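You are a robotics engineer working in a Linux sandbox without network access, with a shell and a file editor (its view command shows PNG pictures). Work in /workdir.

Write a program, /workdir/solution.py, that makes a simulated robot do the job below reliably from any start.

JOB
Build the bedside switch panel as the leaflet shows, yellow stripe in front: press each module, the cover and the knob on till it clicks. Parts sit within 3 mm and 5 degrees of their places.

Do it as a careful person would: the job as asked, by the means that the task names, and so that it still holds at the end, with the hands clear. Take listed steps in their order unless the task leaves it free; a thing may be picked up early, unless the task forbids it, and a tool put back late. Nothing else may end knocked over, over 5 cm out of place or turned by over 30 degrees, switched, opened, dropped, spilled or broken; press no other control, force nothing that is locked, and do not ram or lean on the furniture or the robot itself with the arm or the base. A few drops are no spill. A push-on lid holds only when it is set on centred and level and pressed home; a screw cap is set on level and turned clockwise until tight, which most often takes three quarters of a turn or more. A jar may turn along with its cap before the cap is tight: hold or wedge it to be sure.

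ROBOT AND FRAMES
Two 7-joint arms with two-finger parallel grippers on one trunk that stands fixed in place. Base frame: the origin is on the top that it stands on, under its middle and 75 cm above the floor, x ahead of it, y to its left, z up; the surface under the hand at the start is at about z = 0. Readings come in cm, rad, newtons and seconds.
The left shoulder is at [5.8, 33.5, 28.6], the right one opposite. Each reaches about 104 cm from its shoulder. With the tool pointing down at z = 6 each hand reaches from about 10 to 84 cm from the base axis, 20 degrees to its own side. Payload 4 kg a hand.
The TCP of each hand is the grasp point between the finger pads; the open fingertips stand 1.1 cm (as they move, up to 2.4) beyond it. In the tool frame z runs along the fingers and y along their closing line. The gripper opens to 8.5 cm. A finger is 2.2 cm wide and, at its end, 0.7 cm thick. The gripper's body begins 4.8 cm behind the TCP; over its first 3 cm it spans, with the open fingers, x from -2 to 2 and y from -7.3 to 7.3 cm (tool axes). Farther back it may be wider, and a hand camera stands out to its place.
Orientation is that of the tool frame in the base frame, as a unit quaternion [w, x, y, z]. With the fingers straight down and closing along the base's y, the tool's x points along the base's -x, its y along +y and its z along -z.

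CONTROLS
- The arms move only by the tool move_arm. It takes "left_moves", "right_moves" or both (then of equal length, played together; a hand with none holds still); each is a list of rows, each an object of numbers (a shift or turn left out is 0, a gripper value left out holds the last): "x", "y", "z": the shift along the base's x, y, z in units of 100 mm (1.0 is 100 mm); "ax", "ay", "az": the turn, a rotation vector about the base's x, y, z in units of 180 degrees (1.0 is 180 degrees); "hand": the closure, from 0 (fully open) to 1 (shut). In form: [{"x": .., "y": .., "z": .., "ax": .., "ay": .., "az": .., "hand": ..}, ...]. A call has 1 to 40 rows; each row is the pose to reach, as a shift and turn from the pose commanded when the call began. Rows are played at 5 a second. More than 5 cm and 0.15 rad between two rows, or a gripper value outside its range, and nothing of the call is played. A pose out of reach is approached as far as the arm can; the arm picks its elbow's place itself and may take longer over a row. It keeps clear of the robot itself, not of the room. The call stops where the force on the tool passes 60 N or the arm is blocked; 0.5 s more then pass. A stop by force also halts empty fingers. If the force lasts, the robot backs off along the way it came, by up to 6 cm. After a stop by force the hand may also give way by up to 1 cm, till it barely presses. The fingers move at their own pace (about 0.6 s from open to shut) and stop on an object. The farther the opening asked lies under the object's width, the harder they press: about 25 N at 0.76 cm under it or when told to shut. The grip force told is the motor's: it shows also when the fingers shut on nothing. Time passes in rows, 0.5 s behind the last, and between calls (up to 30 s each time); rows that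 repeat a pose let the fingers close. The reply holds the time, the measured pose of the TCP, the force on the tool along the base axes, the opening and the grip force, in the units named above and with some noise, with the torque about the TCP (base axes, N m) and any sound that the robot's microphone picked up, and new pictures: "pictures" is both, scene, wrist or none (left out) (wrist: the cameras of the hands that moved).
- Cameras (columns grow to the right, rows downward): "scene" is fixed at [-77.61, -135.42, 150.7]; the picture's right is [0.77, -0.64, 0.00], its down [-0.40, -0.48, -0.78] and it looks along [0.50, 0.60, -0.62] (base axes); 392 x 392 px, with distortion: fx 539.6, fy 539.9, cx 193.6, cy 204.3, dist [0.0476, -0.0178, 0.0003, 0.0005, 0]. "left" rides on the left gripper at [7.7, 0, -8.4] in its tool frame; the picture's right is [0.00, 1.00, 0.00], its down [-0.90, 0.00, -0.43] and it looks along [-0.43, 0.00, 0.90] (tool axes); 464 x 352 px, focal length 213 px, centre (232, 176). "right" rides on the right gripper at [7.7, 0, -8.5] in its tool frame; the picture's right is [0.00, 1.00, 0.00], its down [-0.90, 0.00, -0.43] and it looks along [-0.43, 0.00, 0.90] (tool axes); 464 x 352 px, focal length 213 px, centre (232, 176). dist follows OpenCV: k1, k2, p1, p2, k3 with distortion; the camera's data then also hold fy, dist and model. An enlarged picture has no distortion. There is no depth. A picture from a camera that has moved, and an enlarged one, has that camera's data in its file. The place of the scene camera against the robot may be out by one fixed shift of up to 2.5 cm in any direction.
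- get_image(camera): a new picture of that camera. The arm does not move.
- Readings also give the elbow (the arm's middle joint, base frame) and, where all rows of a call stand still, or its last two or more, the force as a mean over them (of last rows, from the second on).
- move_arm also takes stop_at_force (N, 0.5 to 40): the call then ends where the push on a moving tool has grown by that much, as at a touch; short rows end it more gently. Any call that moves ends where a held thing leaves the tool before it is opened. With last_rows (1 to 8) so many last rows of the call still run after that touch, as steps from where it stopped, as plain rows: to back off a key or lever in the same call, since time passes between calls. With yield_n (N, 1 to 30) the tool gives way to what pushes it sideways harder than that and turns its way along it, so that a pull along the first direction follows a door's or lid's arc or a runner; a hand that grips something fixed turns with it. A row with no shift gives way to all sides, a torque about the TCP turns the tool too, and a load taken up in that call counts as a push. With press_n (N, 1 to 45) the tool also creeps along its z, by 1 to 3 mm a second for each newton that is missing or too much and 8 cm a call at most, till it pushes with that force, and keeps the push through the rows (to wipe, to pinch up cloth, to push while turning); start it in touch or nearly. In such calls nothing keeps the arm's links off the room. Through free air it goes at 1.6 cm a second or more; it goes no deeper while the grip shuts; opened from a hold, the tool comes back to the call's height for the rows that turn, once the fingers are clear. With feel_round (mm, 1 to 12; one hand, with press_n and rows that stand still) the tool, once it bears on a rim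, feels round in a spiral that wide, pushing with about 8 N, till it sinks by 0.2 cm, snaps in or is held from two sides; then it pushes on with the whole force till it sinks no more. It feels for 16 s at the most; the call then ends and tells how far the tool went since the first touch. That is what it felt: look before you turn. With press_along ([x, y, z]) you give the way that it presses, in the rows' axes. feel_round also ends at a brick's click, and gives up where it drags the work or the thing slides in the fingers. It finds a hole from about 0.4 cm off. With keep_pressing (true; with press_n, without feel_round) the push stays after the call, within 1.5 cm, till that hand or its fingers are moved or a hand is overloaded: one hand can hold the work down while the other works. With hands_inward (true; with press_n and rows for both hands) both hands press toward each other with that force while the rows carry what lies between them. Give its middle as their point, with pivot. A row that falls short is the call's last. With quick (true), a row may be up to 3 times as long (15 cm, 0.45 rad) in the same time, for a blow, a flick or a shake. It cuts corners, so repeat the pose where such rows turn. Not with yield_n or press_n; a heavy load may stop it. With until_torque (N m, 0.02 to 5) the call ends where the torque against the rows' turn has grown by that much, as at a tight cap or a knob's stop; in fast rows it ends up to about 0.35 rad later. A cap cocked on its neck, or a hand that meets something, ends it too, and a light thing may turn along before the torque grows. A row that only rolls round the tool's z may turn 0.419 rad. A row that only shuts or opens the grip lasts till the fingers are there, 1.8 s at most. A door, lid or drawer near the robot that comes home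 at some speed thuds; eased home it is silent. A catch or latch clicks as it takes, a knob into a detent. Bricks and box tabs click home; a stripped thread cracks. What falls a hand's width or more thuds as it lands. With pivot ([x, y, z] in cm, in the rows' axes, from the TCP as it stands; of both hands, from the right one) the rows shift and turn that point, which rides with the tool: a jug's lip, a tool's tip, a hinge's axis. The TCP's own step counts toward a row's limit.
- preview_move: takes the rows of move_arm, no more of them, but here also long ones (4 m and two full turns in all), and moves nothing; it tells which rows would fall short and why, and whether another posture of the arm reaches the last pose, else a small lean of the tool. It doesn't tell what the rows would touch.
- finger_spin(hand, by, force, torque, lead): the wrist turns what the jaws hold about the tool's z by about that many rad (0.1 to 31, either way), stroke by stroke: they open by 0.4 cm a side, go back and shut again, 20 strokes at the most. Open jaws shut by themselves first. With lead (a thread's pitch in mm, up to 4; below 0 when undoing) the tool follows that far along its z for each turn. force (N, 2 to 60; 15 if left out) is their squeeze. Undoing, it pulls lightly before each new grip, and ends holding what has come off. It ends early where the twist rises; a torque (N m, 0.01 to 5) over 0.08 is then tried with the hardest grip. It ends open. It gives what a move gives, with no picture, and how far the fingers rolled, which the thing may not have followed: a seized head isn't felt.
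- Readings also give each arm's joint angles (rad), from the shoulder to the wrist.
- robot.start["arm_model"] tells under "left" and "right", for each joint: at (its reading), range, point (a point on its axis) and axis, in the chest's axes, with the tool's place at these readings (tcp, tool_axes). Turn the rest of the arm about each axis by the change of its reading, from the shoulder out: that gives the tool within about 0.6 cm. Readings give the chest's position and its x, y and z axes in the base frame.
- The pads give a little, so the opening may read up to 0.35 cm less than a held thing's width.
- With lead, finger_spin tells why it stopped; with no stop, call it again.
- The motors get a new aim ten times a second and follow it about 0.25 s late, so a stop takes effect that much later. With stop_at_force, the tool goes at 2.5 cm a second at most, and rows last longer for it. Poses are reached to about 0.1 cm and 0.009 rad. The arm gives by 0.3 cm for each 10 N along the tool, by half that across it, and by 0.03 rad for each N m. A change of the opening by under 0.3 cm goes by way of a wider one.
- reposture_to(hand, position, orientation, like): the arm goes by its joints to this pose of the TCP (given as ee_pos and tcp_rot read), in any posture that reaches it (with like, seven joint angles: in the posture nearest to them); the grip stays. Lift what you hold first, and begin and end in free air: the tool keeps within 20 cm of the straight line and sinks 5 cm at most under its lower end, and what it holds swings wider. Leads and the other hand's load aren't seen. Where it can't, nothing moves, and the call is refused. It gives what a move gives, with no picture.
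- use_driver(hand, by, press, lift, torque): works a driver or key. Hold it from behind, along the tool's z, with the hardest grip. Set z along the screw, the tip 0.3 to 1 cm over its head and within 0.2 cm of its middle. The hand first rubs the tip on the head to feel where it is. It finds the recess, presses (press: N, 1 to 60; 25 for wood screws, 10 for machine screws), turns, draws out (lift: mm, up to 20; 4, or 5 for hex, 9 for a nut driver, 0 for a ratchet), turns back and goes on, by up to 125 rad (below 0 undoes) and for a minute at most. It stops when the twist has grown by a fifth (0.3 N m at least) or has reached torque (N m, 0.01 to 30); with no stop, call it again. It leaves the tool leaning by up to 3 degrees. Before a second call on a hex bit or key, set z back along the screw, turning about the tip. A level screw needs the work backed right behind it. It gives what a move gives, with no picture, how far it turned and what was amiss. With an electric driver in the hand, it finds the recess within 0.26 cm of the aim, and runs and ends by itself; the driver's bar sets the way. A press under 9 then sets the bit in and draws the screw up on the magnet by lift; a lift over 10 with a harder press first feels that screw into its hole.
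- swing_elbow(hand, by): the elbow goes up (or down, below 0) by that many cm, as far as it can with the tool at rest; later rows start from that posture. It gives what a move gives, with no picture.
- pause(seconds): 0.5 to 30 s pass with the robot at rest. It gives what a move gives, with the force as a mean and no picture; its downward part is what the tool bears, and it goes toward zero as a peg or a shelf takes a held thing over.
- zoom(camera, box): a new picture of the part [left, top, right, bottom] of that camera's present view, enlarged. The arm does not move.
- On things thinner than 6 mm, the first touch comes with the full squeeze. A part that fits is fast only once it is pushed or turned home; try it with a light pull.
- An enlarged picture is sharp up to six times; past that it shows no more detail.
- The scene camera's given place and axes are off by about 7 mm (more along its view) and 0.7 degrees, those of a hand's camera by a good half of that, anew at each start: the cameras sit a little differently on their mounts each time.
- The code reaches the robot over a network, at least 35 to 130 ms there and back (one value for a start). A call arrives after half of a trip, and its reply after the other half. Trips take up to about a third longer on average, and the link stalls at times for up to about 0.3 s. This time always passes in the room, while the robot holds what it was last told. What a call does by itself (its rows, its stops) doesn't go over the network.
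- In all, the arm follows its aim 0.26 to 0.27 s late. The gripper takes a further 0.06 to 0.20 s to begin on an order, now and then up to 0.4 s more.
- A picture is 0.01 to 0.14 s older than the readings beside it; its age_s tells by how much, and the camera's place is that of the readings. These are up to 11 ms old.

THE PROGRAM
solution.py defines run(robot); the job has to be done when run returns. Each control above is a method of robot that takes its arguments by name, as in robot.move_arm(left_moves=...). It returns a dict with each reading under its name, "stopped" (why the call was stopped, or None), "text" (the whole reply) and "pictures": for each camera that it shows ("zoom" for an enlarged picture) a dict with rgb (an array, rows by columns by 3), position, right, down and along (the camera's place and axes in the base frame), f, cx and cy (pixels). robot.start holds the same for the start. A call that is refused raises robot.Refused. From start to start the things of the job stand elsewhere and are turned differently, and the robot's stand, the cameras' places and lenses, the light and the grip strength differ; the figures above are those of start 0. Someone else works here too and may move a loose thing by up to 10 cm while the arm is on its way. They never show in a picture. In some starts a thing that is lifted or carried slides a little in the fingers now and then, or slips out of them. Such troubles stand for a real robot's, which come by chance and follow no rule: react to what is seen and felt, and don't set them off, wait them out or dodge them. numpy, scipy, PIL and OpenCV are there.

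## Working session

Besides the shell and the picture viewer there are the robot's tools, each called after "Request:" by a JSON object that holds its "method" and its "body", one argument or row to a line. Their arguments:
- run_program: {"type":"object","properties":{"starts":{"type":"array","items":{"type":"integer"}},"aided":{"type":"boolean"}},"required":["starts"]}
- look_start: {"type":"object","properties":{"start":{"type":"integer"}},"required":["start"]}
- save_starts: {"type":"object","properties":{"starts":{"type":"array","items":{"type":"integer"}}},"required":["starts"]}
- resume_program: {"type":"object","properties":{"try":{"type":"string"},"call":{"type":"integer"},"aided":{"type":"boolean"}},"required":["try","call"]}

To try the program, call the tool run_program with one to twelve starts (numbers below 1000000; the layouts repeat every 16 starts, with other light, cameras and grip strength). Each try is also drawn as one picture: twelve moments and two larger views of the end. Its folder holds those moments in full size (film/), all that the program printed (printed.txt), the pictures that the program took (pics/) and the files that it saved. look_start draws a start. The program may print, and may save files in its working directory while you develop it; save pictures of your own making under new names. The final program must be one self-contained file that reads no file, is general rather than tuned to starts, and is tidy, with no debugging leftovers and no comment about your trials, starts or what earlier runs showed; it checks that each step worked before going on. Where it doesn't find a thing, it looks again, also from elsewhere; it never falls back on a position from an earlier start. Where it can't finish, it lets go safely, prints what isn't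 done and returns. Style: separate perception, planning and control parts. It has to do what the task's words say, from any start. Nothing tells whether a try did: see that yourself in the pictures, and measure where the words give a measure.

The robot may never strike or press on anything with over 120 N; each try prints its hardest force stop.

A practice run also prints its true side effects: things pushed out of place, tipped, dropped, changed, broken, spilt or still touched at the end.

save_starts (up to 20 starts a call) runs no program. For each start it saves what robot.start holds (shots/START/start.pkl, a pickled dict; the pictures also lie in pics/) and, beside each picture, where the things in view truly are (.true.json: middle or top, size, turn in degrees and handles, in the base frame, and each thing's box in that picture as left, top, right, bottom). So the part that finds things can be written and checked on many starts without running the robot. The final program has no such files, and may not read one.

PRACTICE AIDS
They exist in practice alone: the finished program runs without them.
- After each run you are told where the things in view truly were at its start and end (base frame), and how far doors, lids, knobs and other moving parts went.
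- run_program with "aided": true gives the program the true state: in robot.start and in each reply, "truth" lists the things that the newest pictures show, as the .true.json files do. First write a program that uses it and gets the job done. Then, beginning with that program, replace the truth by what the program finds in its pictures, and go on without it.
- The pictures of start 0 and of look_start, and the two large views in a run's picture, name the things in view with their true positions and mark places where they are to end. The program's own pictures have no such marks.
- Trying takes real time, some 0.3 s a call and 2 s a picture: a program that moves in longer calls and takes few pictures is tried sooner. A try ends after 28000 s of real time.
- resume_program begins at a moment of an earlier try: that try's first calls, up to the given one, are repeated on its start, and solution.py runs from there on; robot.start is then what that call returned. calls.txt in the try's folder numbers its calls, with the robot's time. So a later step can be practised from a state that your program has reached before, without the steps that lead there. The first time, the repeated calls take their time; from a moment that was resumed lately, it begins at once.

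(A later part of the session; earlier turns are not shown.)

View /workdir/view/scenes0.png

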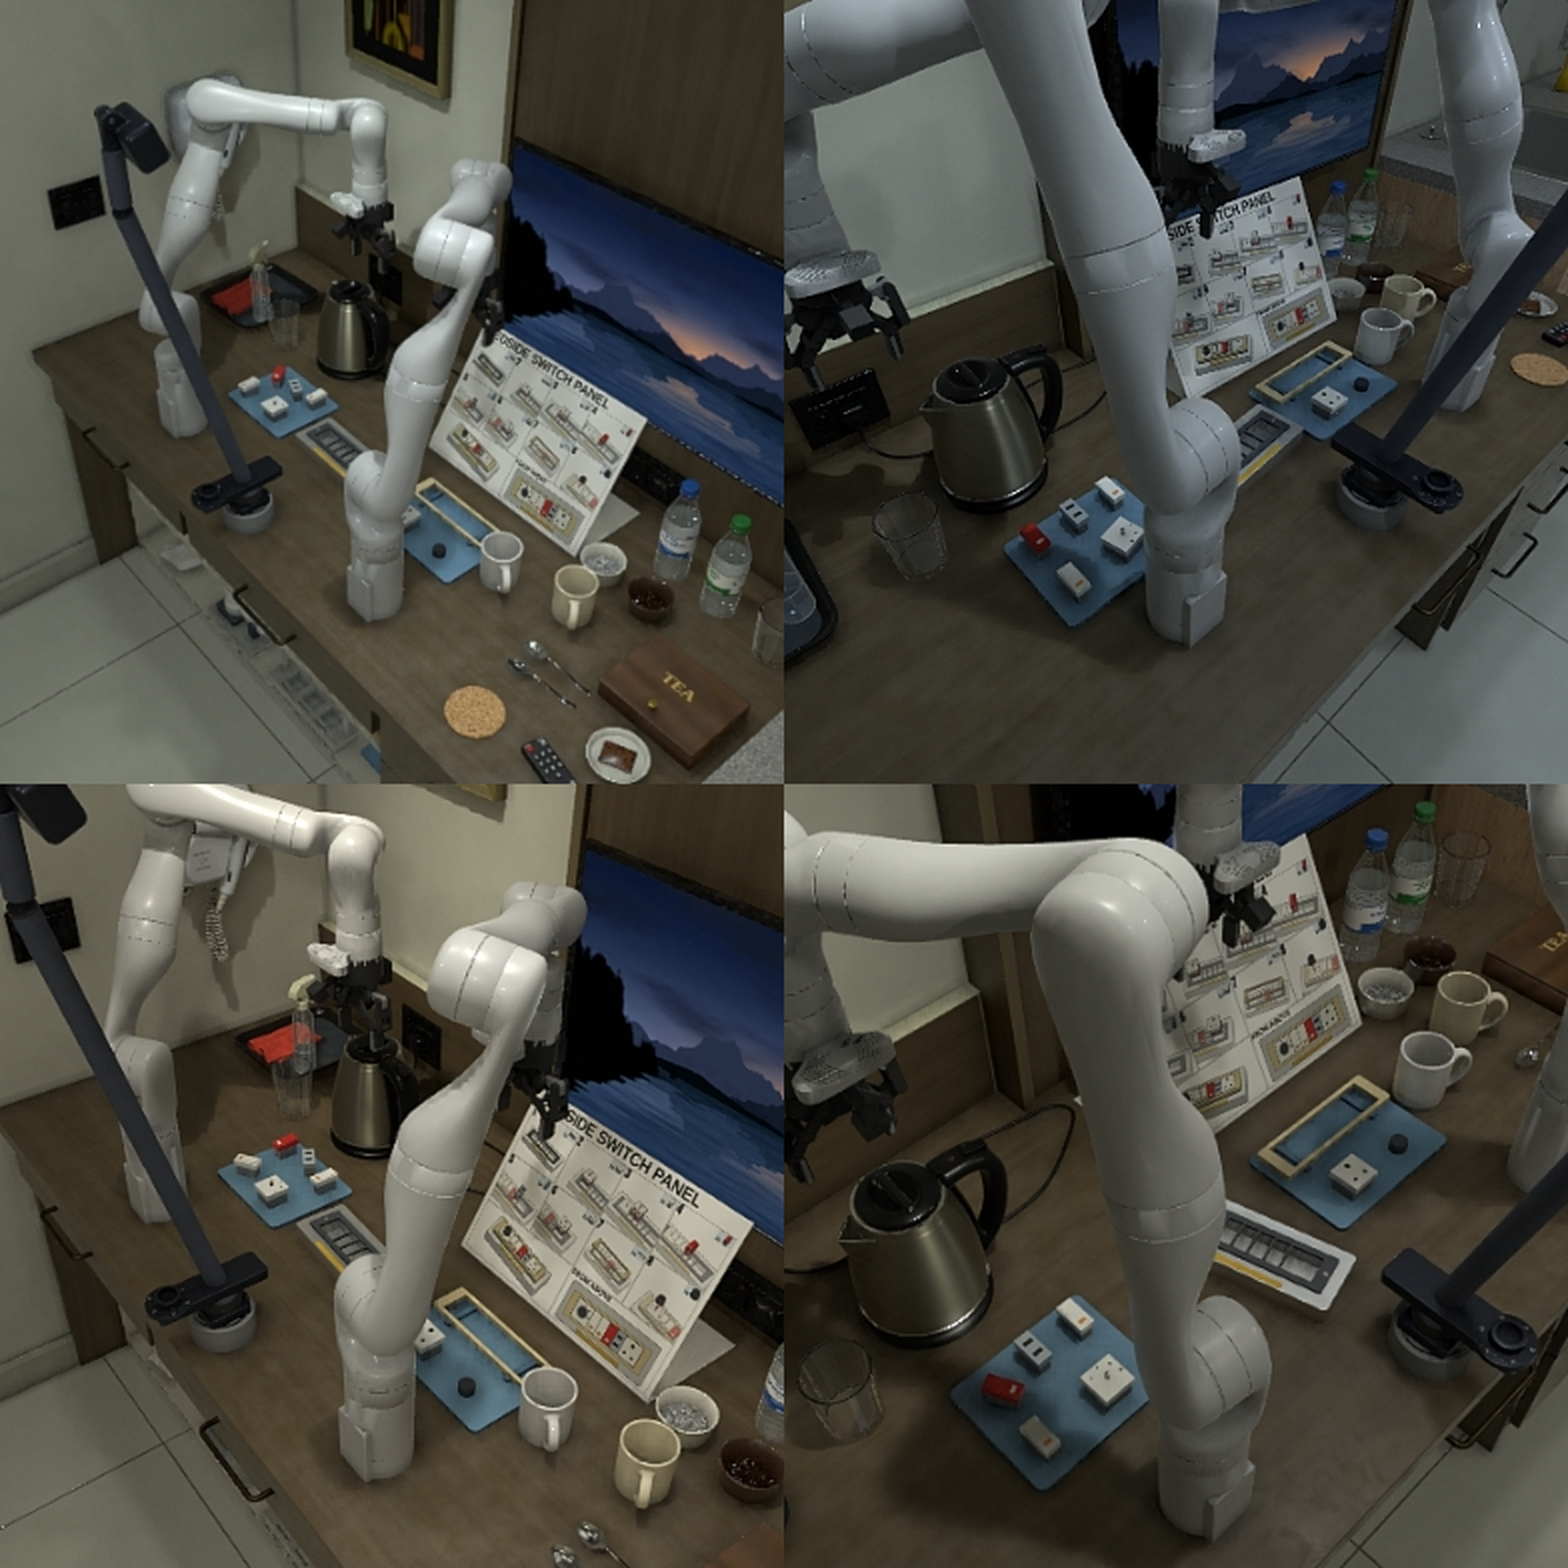

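View /workdir/view/scenes2.png

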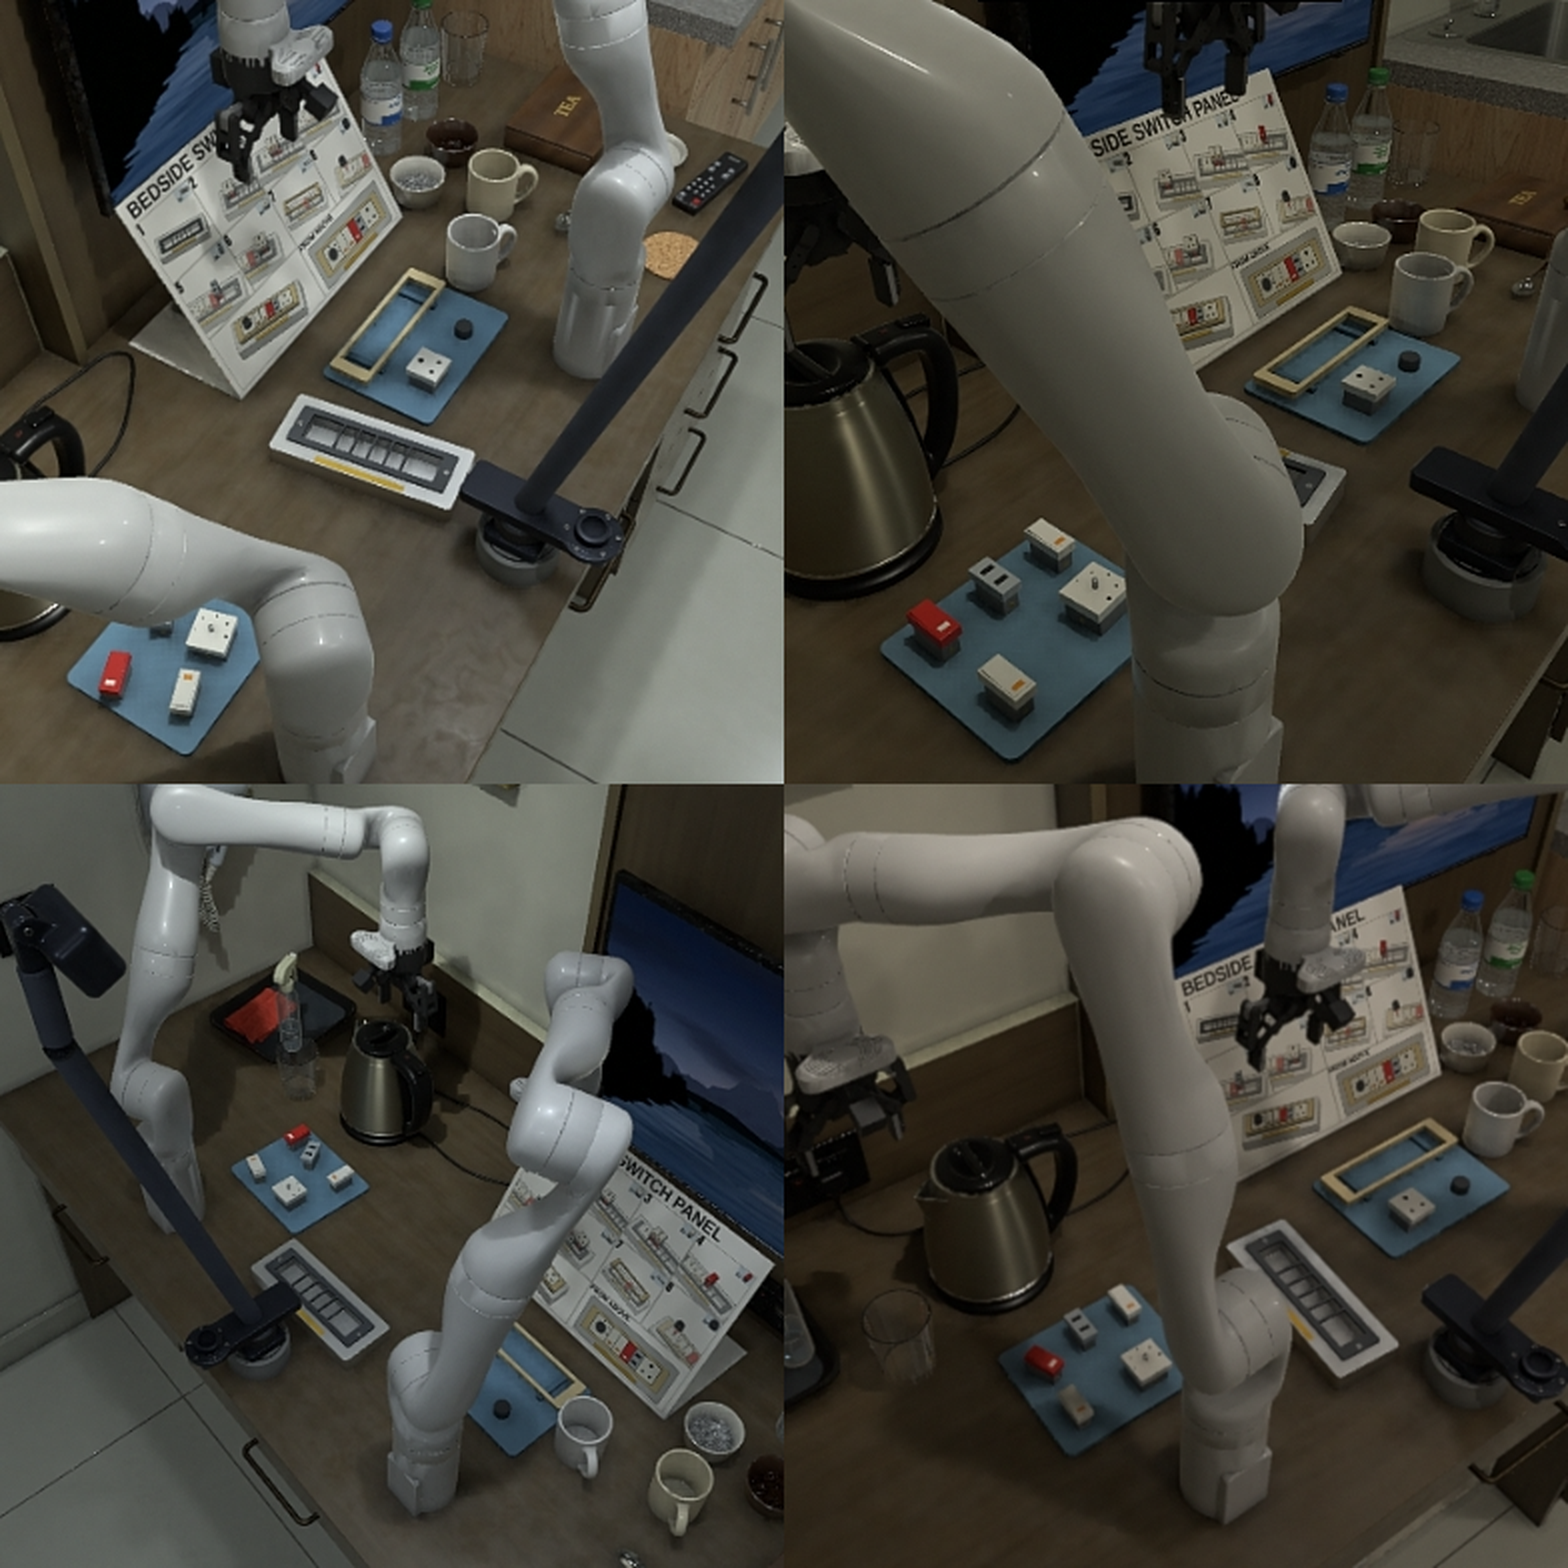

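```bash
cd /workdir; mkdir -p dev; cat > dev/base.py <<'EOF'
import numpy as np, pickle, cv2, math
from scipy.spatial.transform import Rotation as Rot

DOWN = np.array([[-1., 0, 0], [0, 1, 0], [0, 0, -1]])

def qmat(q):
    return Rot.from_quat([q[1], q[2], q[3], q[0]]).as_matrix()

def rz(deg):
    return Rot.from_euler('z', deg, degrees=True).as_matrix()
def ry(deg):
    return Rot.from_euler('y', deg, degrees=True).as_matrix()
def rx(deg):
    return Rot.from_euler('x', deg, degrees=True).as_matrix()

class Arm:
    def __init__(self, robot, side):
        self.robot, self.side = robot, side
        self.p = np.array(robot.start[side + '_ee_pos'], float)
        self.R = qmat(robot.start[side + '_tcp_rot'])
        self.last = robot.start
    def rows(self, p, R, step=3.0, astep=0.13, hand=None):
        dp = np.array(p, float) - self.p
        rv = Rot.from_matrix(R @ self.R.T).as_rotvec()
        n = max(1, int(math.ceil(max(np.linalg.norm(dp) / step, np.linalg.norm(rv) / astep))))
        out = []
        for i in range(1, n + 1):
            a = i / n
            r = dict(x=dp[0]*a/10, y=dp[1]*a/10, z=dp[2]*a/10, ax=rv[0]*a/math.pi, ay=rv[1]*a/math.pi, az=rv[2]*a/math.pi)
            if hand is not None: r['hand'] = hand
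            out.append({k: float(v) for k, v in r.items()})
        return out
    def go(self, p, R=None, step=3.0, hand=None, hold=1, **kw):
        R = self.R if R is None else R
        rows = self.rows(p, R, step, hand=hand)
        rows += [rows[-1]] * hold
        r = self.robot.move_arm(**{self.side + '_moves': rows}, **kw)
        self.last = r
        if r['stopped']:
            print('STOP', r['stopped'])
            self.p = np.array(r[self.side + '_ee_pos'], float); self.R = qmat(r[self.side + '_tcp_rot'])
        else:
            self.p, self.R = np.array(p, float), R
        return r

def save(name, obj):
    pickle.dump(obj, open(name + '.pkl', 'wb'))
EOF
cat dev/base.py > solution.py; cat >> solution.py <<'EOF'

def run(robot):
    L, Rr = Arm(robot, 'left'), Arm(robot, 'right')
    # leaflet: camera looks forward and a little down
    R = ry(-35) @ DOWN
    r = Rr.go([28, -27.7, 30], R, pictures='wrist')
    print(r['text'])
    for i, box in enumerate([[100, 20, 240, 126], [224, 20, 364, 126], [100, 100, 240, 206], [224, 100, 364, 206]]):
        z = robot.zoom(camera='right', box=box)
        print(z['text'])
        print({k: (v if k != 'rgb' else v.shape) for k, v in z['pictures']['zoom'].items()})
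    r = L.go([30, 25.5, 30], DOWN)
    r = L.go([26, 25.5, 20], ry(20) @ DOWN, pictures='wrist')
    print(r['text'])
    r = L.go([26, 0, 20], ry(20) @ DOWN, pictures='wrist')
    print(r['text'])
EOF
```

```text
(no output)
```

Request:
{"method": "run_program", "body": {
  "starts": [0],
  "aided": true
}}

```text
start 0: the program ran to its end; ended at 9 s after 8 calls; force stops 0; side effects: none; picture: runs/002_start0/film.png
truly, at the start (base frame, cm): switch frame middle [24.6, -0.2, 1.8], turned -91.0 degrees; fan module middle [22.0, 22.0, 3.0], turned -90.0 degrees; light module middle [31.0, 19.0, 2.6], turned -90.0 degrees; light module middle [22.0, 32.0, 2.6], turned -90.0 degrees; privacy module middle [29.3, 31.0, 2.6], turned -52.0 degrees; charger module middle [29.5, 24.6, 2.5], turned 158.0 degrees; three pin module middle [22.0, -22.0, 2.5], turned -90.0 degrees; fan knob middle [22.0, -32.0, 1.6], turned -90.0 degrees; cover plate middle [31.0, -27.0, 2.1], turned -90.0 degrees; kettle switch middle [47.8, 18.4, 19.7], turned to 0.0 degrees (shut 0.0, open 14.0); kettle lid middle [48.4, 28.6, 19.2], turned to -0.0 degrees (shut 0.0, open 80.0); kettle middle [48.2, 25.8, 10.8], turned -93.0 degrees; switch panel leaflet middle [51.2, -27.7, 13.3], turned -90.0 degrees; kettle base middle [48.3, 28.5, 1.2], turned -93.0 degrees; kettle cord middle [59.2, 15.6, 0.4]; kettle plug middle [67.9, 41.0, 7.0], turned -90.0 degrees
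truly, at the end (base frame, cm): switch frame middle [24.6, -0.2, 1.8], turned -91.0 degrees; fan module middle [22.0, 22.0, 3.0], turned -90.0 degrees; light module middle [31.0, 19.0, 2.6], turned -90.0 degrees; light module middle [22.0, 32.0, 2.6], turned -90.0 degrees; privacy module middle [29.3, 31.0, 2.6], turned -52.0 degrees; charger module middle [29.5, 24.6, 2.5], turned 158.0 degrees; three pin module middle [22.0, -22.0, 2.5], turned -90.0 degrees; fan knob middle [22.0, -32.0, 1.6], turned -90.0 degrees; cover plate middle [31.0, -27.0, 2.1], turned -90.0 degrees; cover board middle [26.5, -27.0, 0.8], turned -90.0 degrees; mug middle [26.0, -44.5, 4.3], turned -125.0 degrees; switch panel leaflet middle [51.2, -27.7, 13.3], turned -90.0 degrees; module board middle [26.5, 25.5, 0.4], turned -90.0 degrees; kettle middle [48.2, 25.8, 10.8], turned -93.0 degrees; kettle lid middle [48.4, 28.6, 19.2], turned to -0.0 degrees (shut 0.0, open 80.0); middle desk drawer middle [12.0, -15.2, -12.2], slid to 0.0 (shut 0.0, open 35.0)
truly, parts that move: kettle switch turns from 0 (shut) to 14 (open) degrees: 0 at the start, 0 to 0 on the way, 0 at the end; kettle lid turns from 0 (shut) to 80 (open) degrees: -0 at the start, -0 to -0 on the way, -0 at the end; middle desk drawer slides from 0 (shut) to 350 (open) mm: 0 at the start, 0 to 0 on the way, 0 at the end
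032, 'rgb': (352, 464, 3)}
3.31 times; it has an f, cx and cy of its own
{'position': array([ 16.99, -27.55,  32.45]), 'right': array([0.    , 1.    , 0.0021]), 'down': array([ 0.493 , -0.0019,  0.8701]), 'along': array([ 0.8701,  0.0011, -0.493 ]), 'f': 705.9, 'cx': 26.5, 'cy': 517.4, 'age_s': 0.015, 'rgb': (352, 464, 3)}
3.31 times; it has an f, cx and cy of its own
{'position': array([ 17.  , -27.57,  32.45]), 'right': array([1.0e-04, 1.0e+00, 2.1e-03]), 'down': array([ 0.4934, -0.0018,  0.8699]), 'along': array([ 0.8699,  0.0009, -0.4934]), 'f': 705.9, 'cx': 437.5, 'cy': 252.2, 'age_s': 0.045, 'rgb': (352, 464, 3)}
3.31 times; it has an f, cx and cy of its own
{'position': array([ 17.  , -27.57,  32.44]), 'right': array([3.0e-04, 1.0e+00, 1.8e-03]), 'down': array([ 0.4937, -0.0017,  0.8697]), 'along': array([ 8.697e-01,  6.000e-04, -4.937e-01]), 'f': 705.9, 'cx': 26.5, 'cy': 252.2, 'age_s': 0.028, 'rgb': (352, 464, 3)}
time_s: 6.3
left_ee_pos: [26.01, 25.58, 19.9]
left_tcp_rot: [-0.174, -0.001, 0.985, 0.002]
left_wrist_force: [0.6, 0.6, -0.6]
left_wrist_torque: [0.02, -0.01, -0.01]
left_finger_gap: 8.51
left_grip_force: 0.0
left_joint angles: [-0.714, 0.517, -1.312, 2.08, 0.312, 1.241, 2.353]
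left_elbow: [20.69, 46.84, 65.45]
right_ee_pos: [28.05, -27.58, 29.87]
right_tcp_rot: [0.3, 0.001, 0.954, 0.0]
right_wrist_force: [-0.1, -0.6, 0.2]
right_wrist_torque: [0.0, 0.01, 0.02]
right_finger_gap: 8.5
right_grip_force: 0.0
right_joint angles: [0.093, -0.644, -0.239, 2.421, 0.063, 0.768, 2.78]
right_elbow: [-19.03, -36.04, 62.06]
left joints allow a turn about the tool's z of: [1.92, -5.934]
chest position: [0.01, 0.0, 28.57]
chest axes: [[1.0, 0.0, 0.0], [0.0, 1.0, 0.0], [0.0, 0.0, 1.0]]
time_s: 8.9
left_ee_pos: [26.12, -0.04, 20.05]
left_tcp_rot: [-0.173, -0.001, 0.985, 0.002]
left_wrist_force: [-0.3, 0.6, -0.3]
left_wrist_torque: [0.0, -0.02, 0.02]
left_finger_gap: 8.51
left_grip_force: 0.1
left_joint angles: [0.185, 0.716, -1.072, 1.66, 0.311, 1.258, 1.843]
left_elbow: [33.25, 28.66, 60.43]
right_ee_pos: [28.05, -27.58, 29.86]
right_tcp_rot: [0.3, 0.001, 0.954, 0.001]
right_wrist_force: [0.2, -1.0, 0.3]
right_wrist_torque: [-0.04, -0.01, -0.03]
right_finger_gap: 8.5
right_grip_force: 0.1
right_joint angles: [0.093, -0.644, -0.239, 2.421, 0.063, 0.768, 2.78]
right_elbow: [-19.03, -36.04, 62.06]
left joints allow a turn about the tool's z of: [2.094, -6.283]
chest position: [0.01, 0.0, 28.57]
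chest axes: [[1.0, 0.0, 0.0], [0.0, 1.0, 0.0], [0.0, 0.0, 1.0]]
```

```bash
cd /workdir; ls -R runs/002_start0; cat runs/002_start0/calls.txt; head -30 runs/002_start0/printed.txt; cat > dev/mont.py <<'EOF'
import sys, numpy as np
from PIL import Image, ImageDraw
def mont(files, out, cols=2, scale=1.0, rot=False):
    ims=[Image.open(f).convert('RGB') for f in files]
    if rot: ims=[i.rotate(180) for i in ims]
    w=int(max(i.width for i in ims)*scale); h=int(max(i.height for i in ims)*scale)
    rows=(len(ims)+cols-1)//cols
    M=Image.new('RGB',(w*cols,h*rows))
    for k,i in enumerate(ims):
        j=i.resize((int(i.width*scale),int(i.height*scale)),Image.LANCZOS)
        ImageDraw.Draw(j).text((3,3),'/'.join(files[k].split('/')[-3:]),fill=(255,255,0))
        M.paste(j,((k%cols)*w,(k//cols)*h))
    M.save(out)
if __name__=='__main__':
    mont(sys.argv[5:],sys.argv[1],int(sys.argv[2]),float(sys.argv[3]),sys.argv[4]=='r')
EOF
python3 dev/mont.py view/a.png 2 1.6 r $(ls runs/002_start0/pics/*.png | tail -7)
```

```text
runs/002_start0:
calls.txt
film
film.png
pics
printed.txt
solution.py

runs/002_start0/film:
00_0s.png
01_0s.png
02_0s.png
03_6s.png
04_6s.png
05_6s.png
06_6s.png
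07_6s.png
08_6s.png
09_9s.png
10_9s.png
11_9s.png

runs/002_start0/pics:
000_left.json
000_left.png
000_right.json
000_right.png
000_scene.json
000_scene.png
001_right.json
001_right.png
002_zoom.json
002_zoom.png
003_zoom.json
003_zoom.png
004_zoom.json
004_zoom.png
005_zoom.json
005_zoom.png
007_left.json
007_left.png
009_left.json
009_left.png
1 2.4 s move_arm
2 2.4 s zoom
3 2.5 s zoom
4 2.5 s zoom
5 2.6 s zoom
6 4.7 s move_arm
7 6.3 s move_arm
8 8.9 s move_arm
time_s: 2.4
left_ee_pos: [49.41, 22.63, 30.02]
left_tcp_rot: [0.0, 0.0, 1.0, 0.0]
left_wrist_force: [0.2, 0.5, -0.7]
left_wrist_torque: [-0.01, 0.02, -0.01]
left_finger_gap: 8.51
left_grip_force: 0.1
left_joint angles: [-0.461, 0.613, -1.223, 1.438, 0.574, 1.485, 2.391]
left_elbow: [26.94, 44.55, 63.51]
right_ee_pos: [28.04, -27.59, 29.86]
right_tcp_rot: [0.302, 0.001, 0.953, 0.001]
right_wrist_force: [-0.5, 0.2, 0.8]
right_wrist_torque: [0.0, 0.0, 0.01]
right_finger_gap: 8.5
right_grip_force: 0.0
right_joint angles: [0.094, -0.646, -0.236, 2.424, 0.061, 0.766, 2.78]
right_elbow: [-19.36, -35.93, 62.12]
right joints allow a turn about the tool's z of: [2.618, -1.745]
chest position: [0.01, 0.0, 28.57]
chest axes: [[1.0, 0.0, 0.0], [0.0, 1.0, 0.0], [0.0, 0.0, 1.0]]
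3.31 times; it has an f, cx and cy of its own
{'position': array([ 16.98, -27.55,  32.43]), 'right': array([1.0e-04, 1.0e+00, 2.7e-03]), 'down': array([ 0.4924, -0.0025,  0.8704]), 'along': array([ 0.8704,  0.0013, -0.4924]), 'f': 705.9, 'cx': 437.5, 'cy': 517.4, 'age_s': 0.032, 'rgb': (352, 464, 3)}
3.31 times; it has an f, cx and cy of its own
{'position': array([ 16.99, -27.55,  32.45]), 'right': array([0.    , 1.    , 0.0021]), 'down': array([ 0.493 , -0.0019,  0.8701]), 'along': array([ 0.8701,  0.0011, -0.493 ]), 'f': 705.9, 'cx': 26.5, 'cy': 517.4, 'age_s': 0.015, 'rgb': (352, 464, 3)}
3.31 times; it has an f, cx and cy of its own
{'position': array([ 17.  , -27.57,  32.45]), 'right': array([1.0e-04, 1.0e+00, 2.1e-03]), 'down': array([ 0.4934, -0.0018,  0.8699]), 'along': array([ 0.8699,  0.0009, -0.4934]), 'f': 705.9, 'cx': 437.5, 'cy': 252.2, 'age_s': 0.045, 'rgb': (352, 464, 3)}
3.31 times; it has an f, cx and cy of its own
{'position': array([ 17.  , -27.57,  32.44]), 'right': array([3.0e-04, 1.0e+00, 1.8e-03]), 'down': array([ 0.4937, -0.0017,  0.8697]), 'along': array([ 8.697e-01,  6.000e-04, -4.937e-01]), 'f': 705.9, 'cx': 26.5, 'cy': 252.2, 'age_s': 0.028, 'rgb': (352, 464, 3)}
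time_s: 6.3
left_ee_pos: [26.01, 25.58, 19.9]
```

View /workdir/view/a.png

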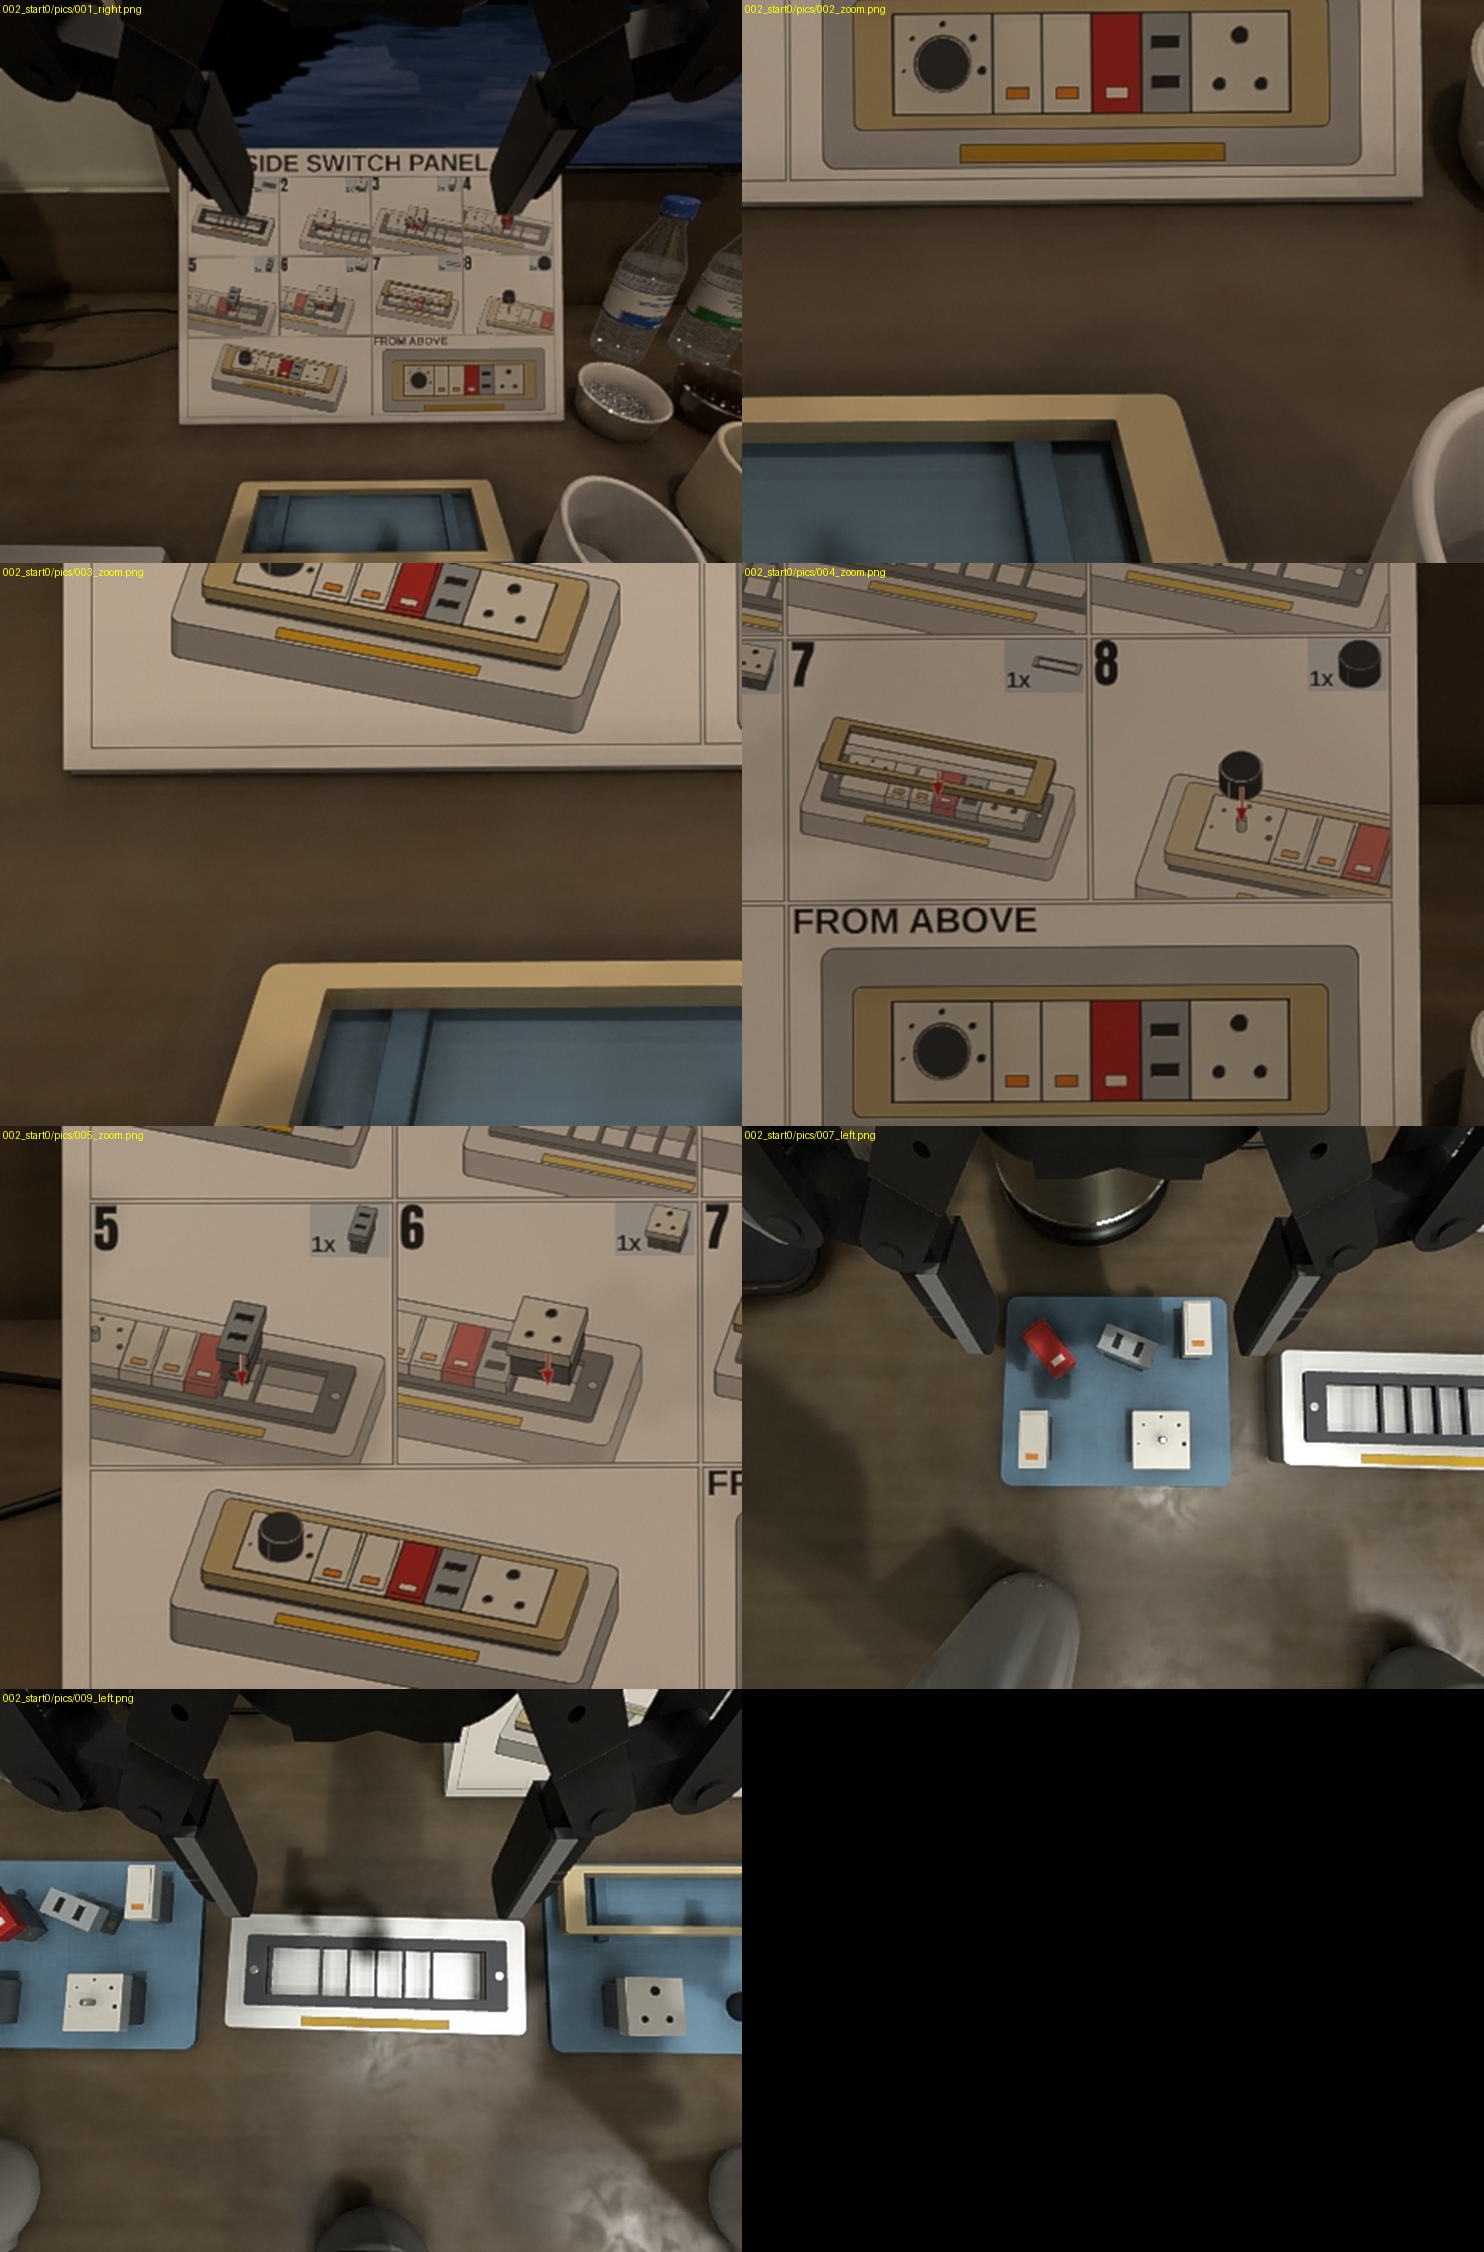

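Request:
{"method": "look_start", "body": {
  "start": 15
}}

```text
time_s: 0.0
left_ee_pos: [44.28, 12.36, 31.99]
left_tcp_rot: [0.0, 0.0, 1.0, 0.0]
left_wrist_force: [0.5, 0.4, 0.5]
left_wrist_torque: [-0.04, 0.0, 0.0]
left_finger_gap: 8.51
left_grip_force: 0.0
left_joint angles: [0.124, 0.353, -0.531, 1.438, 0.178, 1.4, 2.484]
left_elbow: [20.47, 31.89, 68.01]
right_ee_pos: [46.15, -28.71, 27.7]
right_tcp_rot: [0.001, 0.001, 1.0, 0.0]
right_wrist_force: [0.0, 0.1, -0.6]
right_wrist_torque: [0.0, -0.05, 0.01]
right_finger_gap: 8.5
right_grip_force: 0.1
right_joint angles: [-0.74, 0.696, -1.489, 1.628, 0.696, 1.473, 2.335]
right_elbow: [25.27, -51.68, 61.47]
chest position: [-0.01, -0.01, 28.57]
chest axes: [[1.0, -0.0002, 0.0], [0.0002, 1.0, 0.0], [0.0, 0.0, 1.0]]
pictures: runs/003_start15/pics/000_scene.png, runs/003_start15/pics/000_right.png, runs/003_start15/pics/000_left.png
```

```bash
cd /workdir; cat >> dev/base.py <<'EOF'

def project(pic, P):
    d = np.atleast_2d(P) - pic['position']
    z = d @ pic['along']
    return np.stack([pic['cx'] + pic['f'] * (d @ pic['right']) / z, pic['cy'] + pic['f'] * (d @ pic['down']) / z], -1)

def zoom_at(robot, side, pic, P, k):
    u, v = project(pic, P)[0]
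    w, h = 464 / k, 352 / k
    l = min(max(u - w / 2, 0), 464 - w); t = min(max(v - h / 2, 0), 352 - h)
    return robot.zoom(camera=side, box=[float(l), float(t), float(l + w), float(t + h)])['pictures']['zoom']
EOF
cat dev/base.py > solution.py; cat >> solution.py <<'EOF'

def run(robot):
    L, Rr = Arm(robot, 'left'), Arm(robot, 'right')
    out = []
    R = ry(-35) @ DOWN
    r = Rr.go([26, -27.7, 38], R, pictures='wrist')
    pic = r['pictures']['right']
    zoom_at(robot, 'right', pic, [51, -17, 20], 4)
    zoom_at(robot, 'right', pic, [51, -38, 20], 4)
    r = Rr.go([24, -27, 14], ry(20) @ DOWN, pictures='wrist', hold=3)
    pic = r['pictures']['right']
    out.append(('r', pic))
    out.append(('knob', zoom_at(robot, 'right', pic, [22, -32, 2], 6)))
    out.append(('pin', zoom_at(robot, 'right', pic, [22, -22, 3.5], 6)))
    r = Rr.go([30, -27, 14], ry(20) @ DOWN, pictures='wrist', hold=3)
    pic = r['pictures']['right']
    out.append(('cover', zoom_at(robot, 'right', pic, [31, -27, 2], 2)))
    r = Rr.go([34, -30, 24], DOWN)
    r = L.go([30, 25.5, 30], DOWN)
    r = L.go([29, 25.5, 14], ry(20) @ DOWN, pictures='wrist', hold=3)
    pic = r['pictures']['left']
    out.append(('l', pic))
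    for P in [[22, 22, 3.5], [22, 32, 3.5], [29.3, 31, 3.5], [29.5, 24.6, 3.5]]:
        out.append(('m', zoom_at(robot, 'left', pic, P, 6)))
    r = L.go([28, 0, 14], ry(20) @ DOWN, pictures='wrist', hold=3)
    pic = r['pictures']['left']
    out.append(('f', pic))
    for P in [[24.6, 7, 3.5], [24.6, 0, 3.5], [24.6, -7, 3.5]]:
        out.append(('f', zoom_at(robot, 'left', pic, P, 3.5)))
    r = L.go([20, 0, 10], ry(-15) @ DOWN, pictures='wrist', hold=3)
    pic = r['pictures']['left']
    out.append(('f', pic))
    for P in [[24.6, 7, 3.5], [24.6, 0, 3.5]]:
        out.append(('f', zoom_at(robot, 'left', pic, P, 3.5)))
    r = L.go([17, 24, 9], ry(-25) @ DOWN, pictures='wrist', hold=3)
    pic = r['pictures']['left']
    for P in [[22, 22, 3], [22, 32, 3], [29.3, 31, 3], [29.5, 24.6, 3]]:
        out.append(('m', zoom_at(robot, 'left', pic, P, 5)))
    print(r['text'])
    print(r['truth'])
    save('out', out)
EOF
```

```text
(no output)
```

Request:
{"method": "run_program", "body": {
  "starts": [0],
  "aided": true
}}

```text
start 0: the program ran to its end; ended at 22 s after 27 calls; force stops 0; side effects: none; picture: runs/004_start0/film.png
truly, at the start (base frame, cm): switch frame middle [24.6, -0.2, 1.8], turned -91.0 degrees; fan module middle [22.0, 22.0, 3.0], turned -90.0 degrees; light module middle [31.0, 19.0, 2.6], turned -90.0 degrees; light module middle [22.0, 32.0, 2.6], turned -90.0 degrees; privacy module middle [29.3, 31.0, 2.6], turned -52.0 degrees; charger module middle [29.5, 24.6, 2.5], turned 158.0 degrees; three pin module middle [22.0, -22.0, 2.5], turned -90.0 degrees; fan knob middle [22.0, -32.0, 1.6], turned -90.0 degrees; cover plate middle [31.0, -27.0, 2.1], turned -90.0 degrees; kettle switch middle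 [47.8, 18.4, 19.7], turned to 0.0 degrees (shut 0.0, open 14.0); kettle lid middle [48.4, 28.6, 19.2], turned to -0.0 degrees (shut 0.0, open 80.0); kettle middle [48.2, 25.8, 10.8], turned -93.0 degrees; switch panel leaflet middle [51.2, -27.7, 13.3], turned -90.0 degrees; kettle base middle [48.3, 28.5, 1.2], turned -93.0 degrees; kettle cord middle [59.2, 15.6, 0.4]; kettle plug middle [67.9, 41.0, 7.0], turned -90.0 degrees
truly, at the end (base frame, cm): switch frame middle [24.6, -0.2, 1.8], turned -91.0 degrees; fan module middle [22.0, 22.0, 3.0], turned -90.0 degrees; light module middle [31.0, 19.0, 2.6], turned -90.0 degrees; light module middle [22.0, 32.0, 2.6], turned -90.0 degrees; privacy module middle [29.3, 31.0, 2.6], turned -52.0 degrees; charger module middle [29.5, 24.6, 2.5], turned 158.0 degrees; three pin module middle [22.0, -22.0, 2.5], turned -90.0 degrees; fan knob middle [22.0, -32.0, 1.6], turned -90.0 degrees; cover plate middle [31.0, -27.0, 2.1], turned -90.0 degrees; module board middle [26.5, 25.5, 0.4], turned -90.0 degrees; switch panel leaflet middle [51.2, -27.7, 13.3], turned -90.0 degrees; cover board middle [26.5, -27.0, 0.8], turned -90.0 degrees; mug middle [26.0, -44.5, 4.3], turned -125.0 degrees; kettle switch middle [47.8, 18.4, 19.7], turned to 0.0 degrees (shut 0.0, open 14.0); kettle middle [48.2, 25.8, 10.8], turned -93.0 degrees; sugar pot middle [42.5, -54.5, 2.1], turned -90.0 degrees
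truly, parts that move: kettle switch turns from 0 (shut) to 14 (open) degrees: 0 at the start, 0 to 0 on the way, 0 at the end; kettle lid turns from 0 (shut) to 80 (open) degrees: -0 at the start, -0 to -0 on the way, -0 at the end; middle desk drawer slides from 0 (shut) to 350 (open) mm: 0 at the start, 0 to 0 on the way, 0 at the end
: [0.079, 0.028, -0.028, 2.065, 0.002, 1.051, 3.037]
right_elbow: [7.39, -33.51, 70.29]
left joints allow a turn about the tool's z of: [2.793, -3.665]
chest position: [0.01, 0.0, 28.57]
chest axes: [[1.0, 0.0, 0.0], [0.0, 1.0, 0.0], [0.0, 0.0, 1.0]]
[{'name': 'switch frame', 'centre': [24.6, -0.2, 1.8], 'size': [24.4, 9.4, 3.5], 'yaw': -91.0, 'tilt': 0, 'foot_top_z': [0.0, 3.5]}, {'name': 'fan module', 'centre': [22.0, 22.0, 3.0], 'size': [4.4, 4.5, 4.3], 'yaw': -90.0, 'tilt': 0, 'foot_top_z': [0.8, 5.1]}, {'name': 'light module', 'centre': [31.0, 19.0, 2.6], 'size': [2.2, 4.5, 3.6], 'yaw': -90.0, 'tilt': 0, 'foot_top_z': [0.8, 4.4]}, {'name': 'light module', 'centre': [22.0, 32.0, 2.6], 'size': [2.2, 4.5, 3.6], 'yaw': -90.0, 'tilt': 0, 'foot_top_z': [0.8, 4.4]}, {'name': 'privacy module', 'centre': [29.3, 31.0, 2.6], 'size': [2.2, 4.5, 3.6], 'yaw': -52.0, 'tilt': 0, 'foot_top_z': [0.8, 4.4]}, {'name': 'charger module', 'centre': [29.5, 24.6, 2.5], 'size': [2.2, 4.5, 3.3], 'yaw': 158.0, 'tilt': 0, 'foot_top_z': [0.8, 4.1]}, {'name': 'three pin module', 'centre': [22.0, -22.0, 2.5], 'size': [4.4, 4.5, 3.3], 'yaw': -90.0, 'tilt': 0, 'foot_top_z': [0.8, 4.1]}, {'name': 'fan knob', 'centre': [22.0, -32.0, 1.6], 'size': [2.6, 2.6, 1.6], 'yaw': -90.0, 'tilt': 0, 'foot_top_z': [0.8, 2.4]}, {'name': 'cover plate', 'centre': [31.0, -27.0, 2.1], 'size': [21.6, 5.9, 1.0], 'yaw': -90.0, 'tilt': 0, 'foot_top_z': [1.6, 2.6]}, {'name': 'module board',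 'centre': [26.5, 25.5, 0.4], 'size': [20.0, 17.0, 0.8], 'yaw': -90.0, 'tilt': 0, 'foot_top_z': [0.0, 0.8]}, {'name': 'switch panel leaflet', 'centre': [51.2, -27.7, 13.3], 'size': [42.0, 19.3, 26.5], 'yaw': -90.0, 'tilt': 0, 'foot_top_z': [0.0, 26.5]}, {'name': 'cover board', 'centre': [26.5, -27.0, 0.8], 'size': [23.0, 17.0, 1.6], 'yaw': -90.0, 'tilt': 0, 'foot_top_z': [0.0, 1.6]}, {'name': 'mug', 'centre': [26.0, -44.5, 4.3], 'size': [10.8, 7.4, 8.5], 'yaw': -125.0, 'tilt': 0, 'foot_top_z': [0.0, 8.5], 'handles': [[23.2, -48.6, 5.0]]}, {'name': 'kettle switch', 'centre': [47.8, 18.4, 19.7], 'handles': [[47.8, 17.4, 20.1]], 'moves': 'turns', 'axis': [1.0, -0.05, 0.0], 'pivot': [47.9, 19.8, 20.3], 'now': 0.0, 'shut_open': [0.0, 14.0]}, {'name': 'kettle', 'centre': [48.2, 25.8, 10.8], 'size': [21.1, 15.6, 18.5], 'yaw': -93.0, 'tilt': 0, 'foot_top_z': [1.5, 20.0], 'handles': [[47.7, 16.4, 12.7]]}, {'name': 'sugar pot', 'centre': [42.5, -54.5, 2.1], 'size': [8.4, 8.2, 4.2], 'yaw': -90.0, 'tilt': 0, 'foot_top_z': [0.0, 4.2]}]
```

```bash
cd /workdir; ls runs/004_start0/pics/*.png runs/004_start0; F=($(ls runs/004_start0/pics/*.png | tail -n +4)); python3 dev/mont.py view/a.png 3 1.2 r ${F[@]:0:12};  python3 dev/mont.py view/b.png 3 1.2 r ${F[@]:12}; python3 dev/mont.py view/c.png 1 2.5 n runs/003_start15/pics/000_scene.png
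```

```text
runs/004_start0/pics/000_left.png
runs/004_start0/pics/000_right.png
runs/004_start0/pics/000_scene.png
runs/004_start0/pics/001_right.png
runs/004_start0/pics/002_zoom.png
runs/004_start0/pics/003_zoom.png
runs/004_start0/pics/004_right.png
runs/004_start0/pics/006_zoom.png
runs/004_start0/pics/007_zoom.png
runs/004_start0/pics/008_right.png
runs/004_start0/pics/009_zoom.png
runs/004_start0/pics/013_left.png
runs/004_start0/pics/014_zoom.png
runs/004_start0/pics/015_zoom.png
runs/004_start0/pics/016_zoom.png
runs/004_start0/pics/017_zoom.png
runs/004_start0/pics/018_left.png
runs/004_start0/pics/020_zoom.png
runs/004_start0/pics/021_zoom.png
runs/004_start0/pics/022_zoom.png
runs/004_start0/pics/023_left.png
runs/004_start0/pics/024_zoom.png
runs/004_start0/pics/025_zoom.png
runs/004_start0/pics/026_left.png
runs/004_start0/pics/027_zoom.png
runs/004_start0/pics/028_zoom.png
runs/004_start0/pics/029_zoom.png
runs/004_start0/pics/030_zoom.png

runs/004_start0:
calls.txt
film
film.png
out.pkl
pics
printed.txt
solution.py
```

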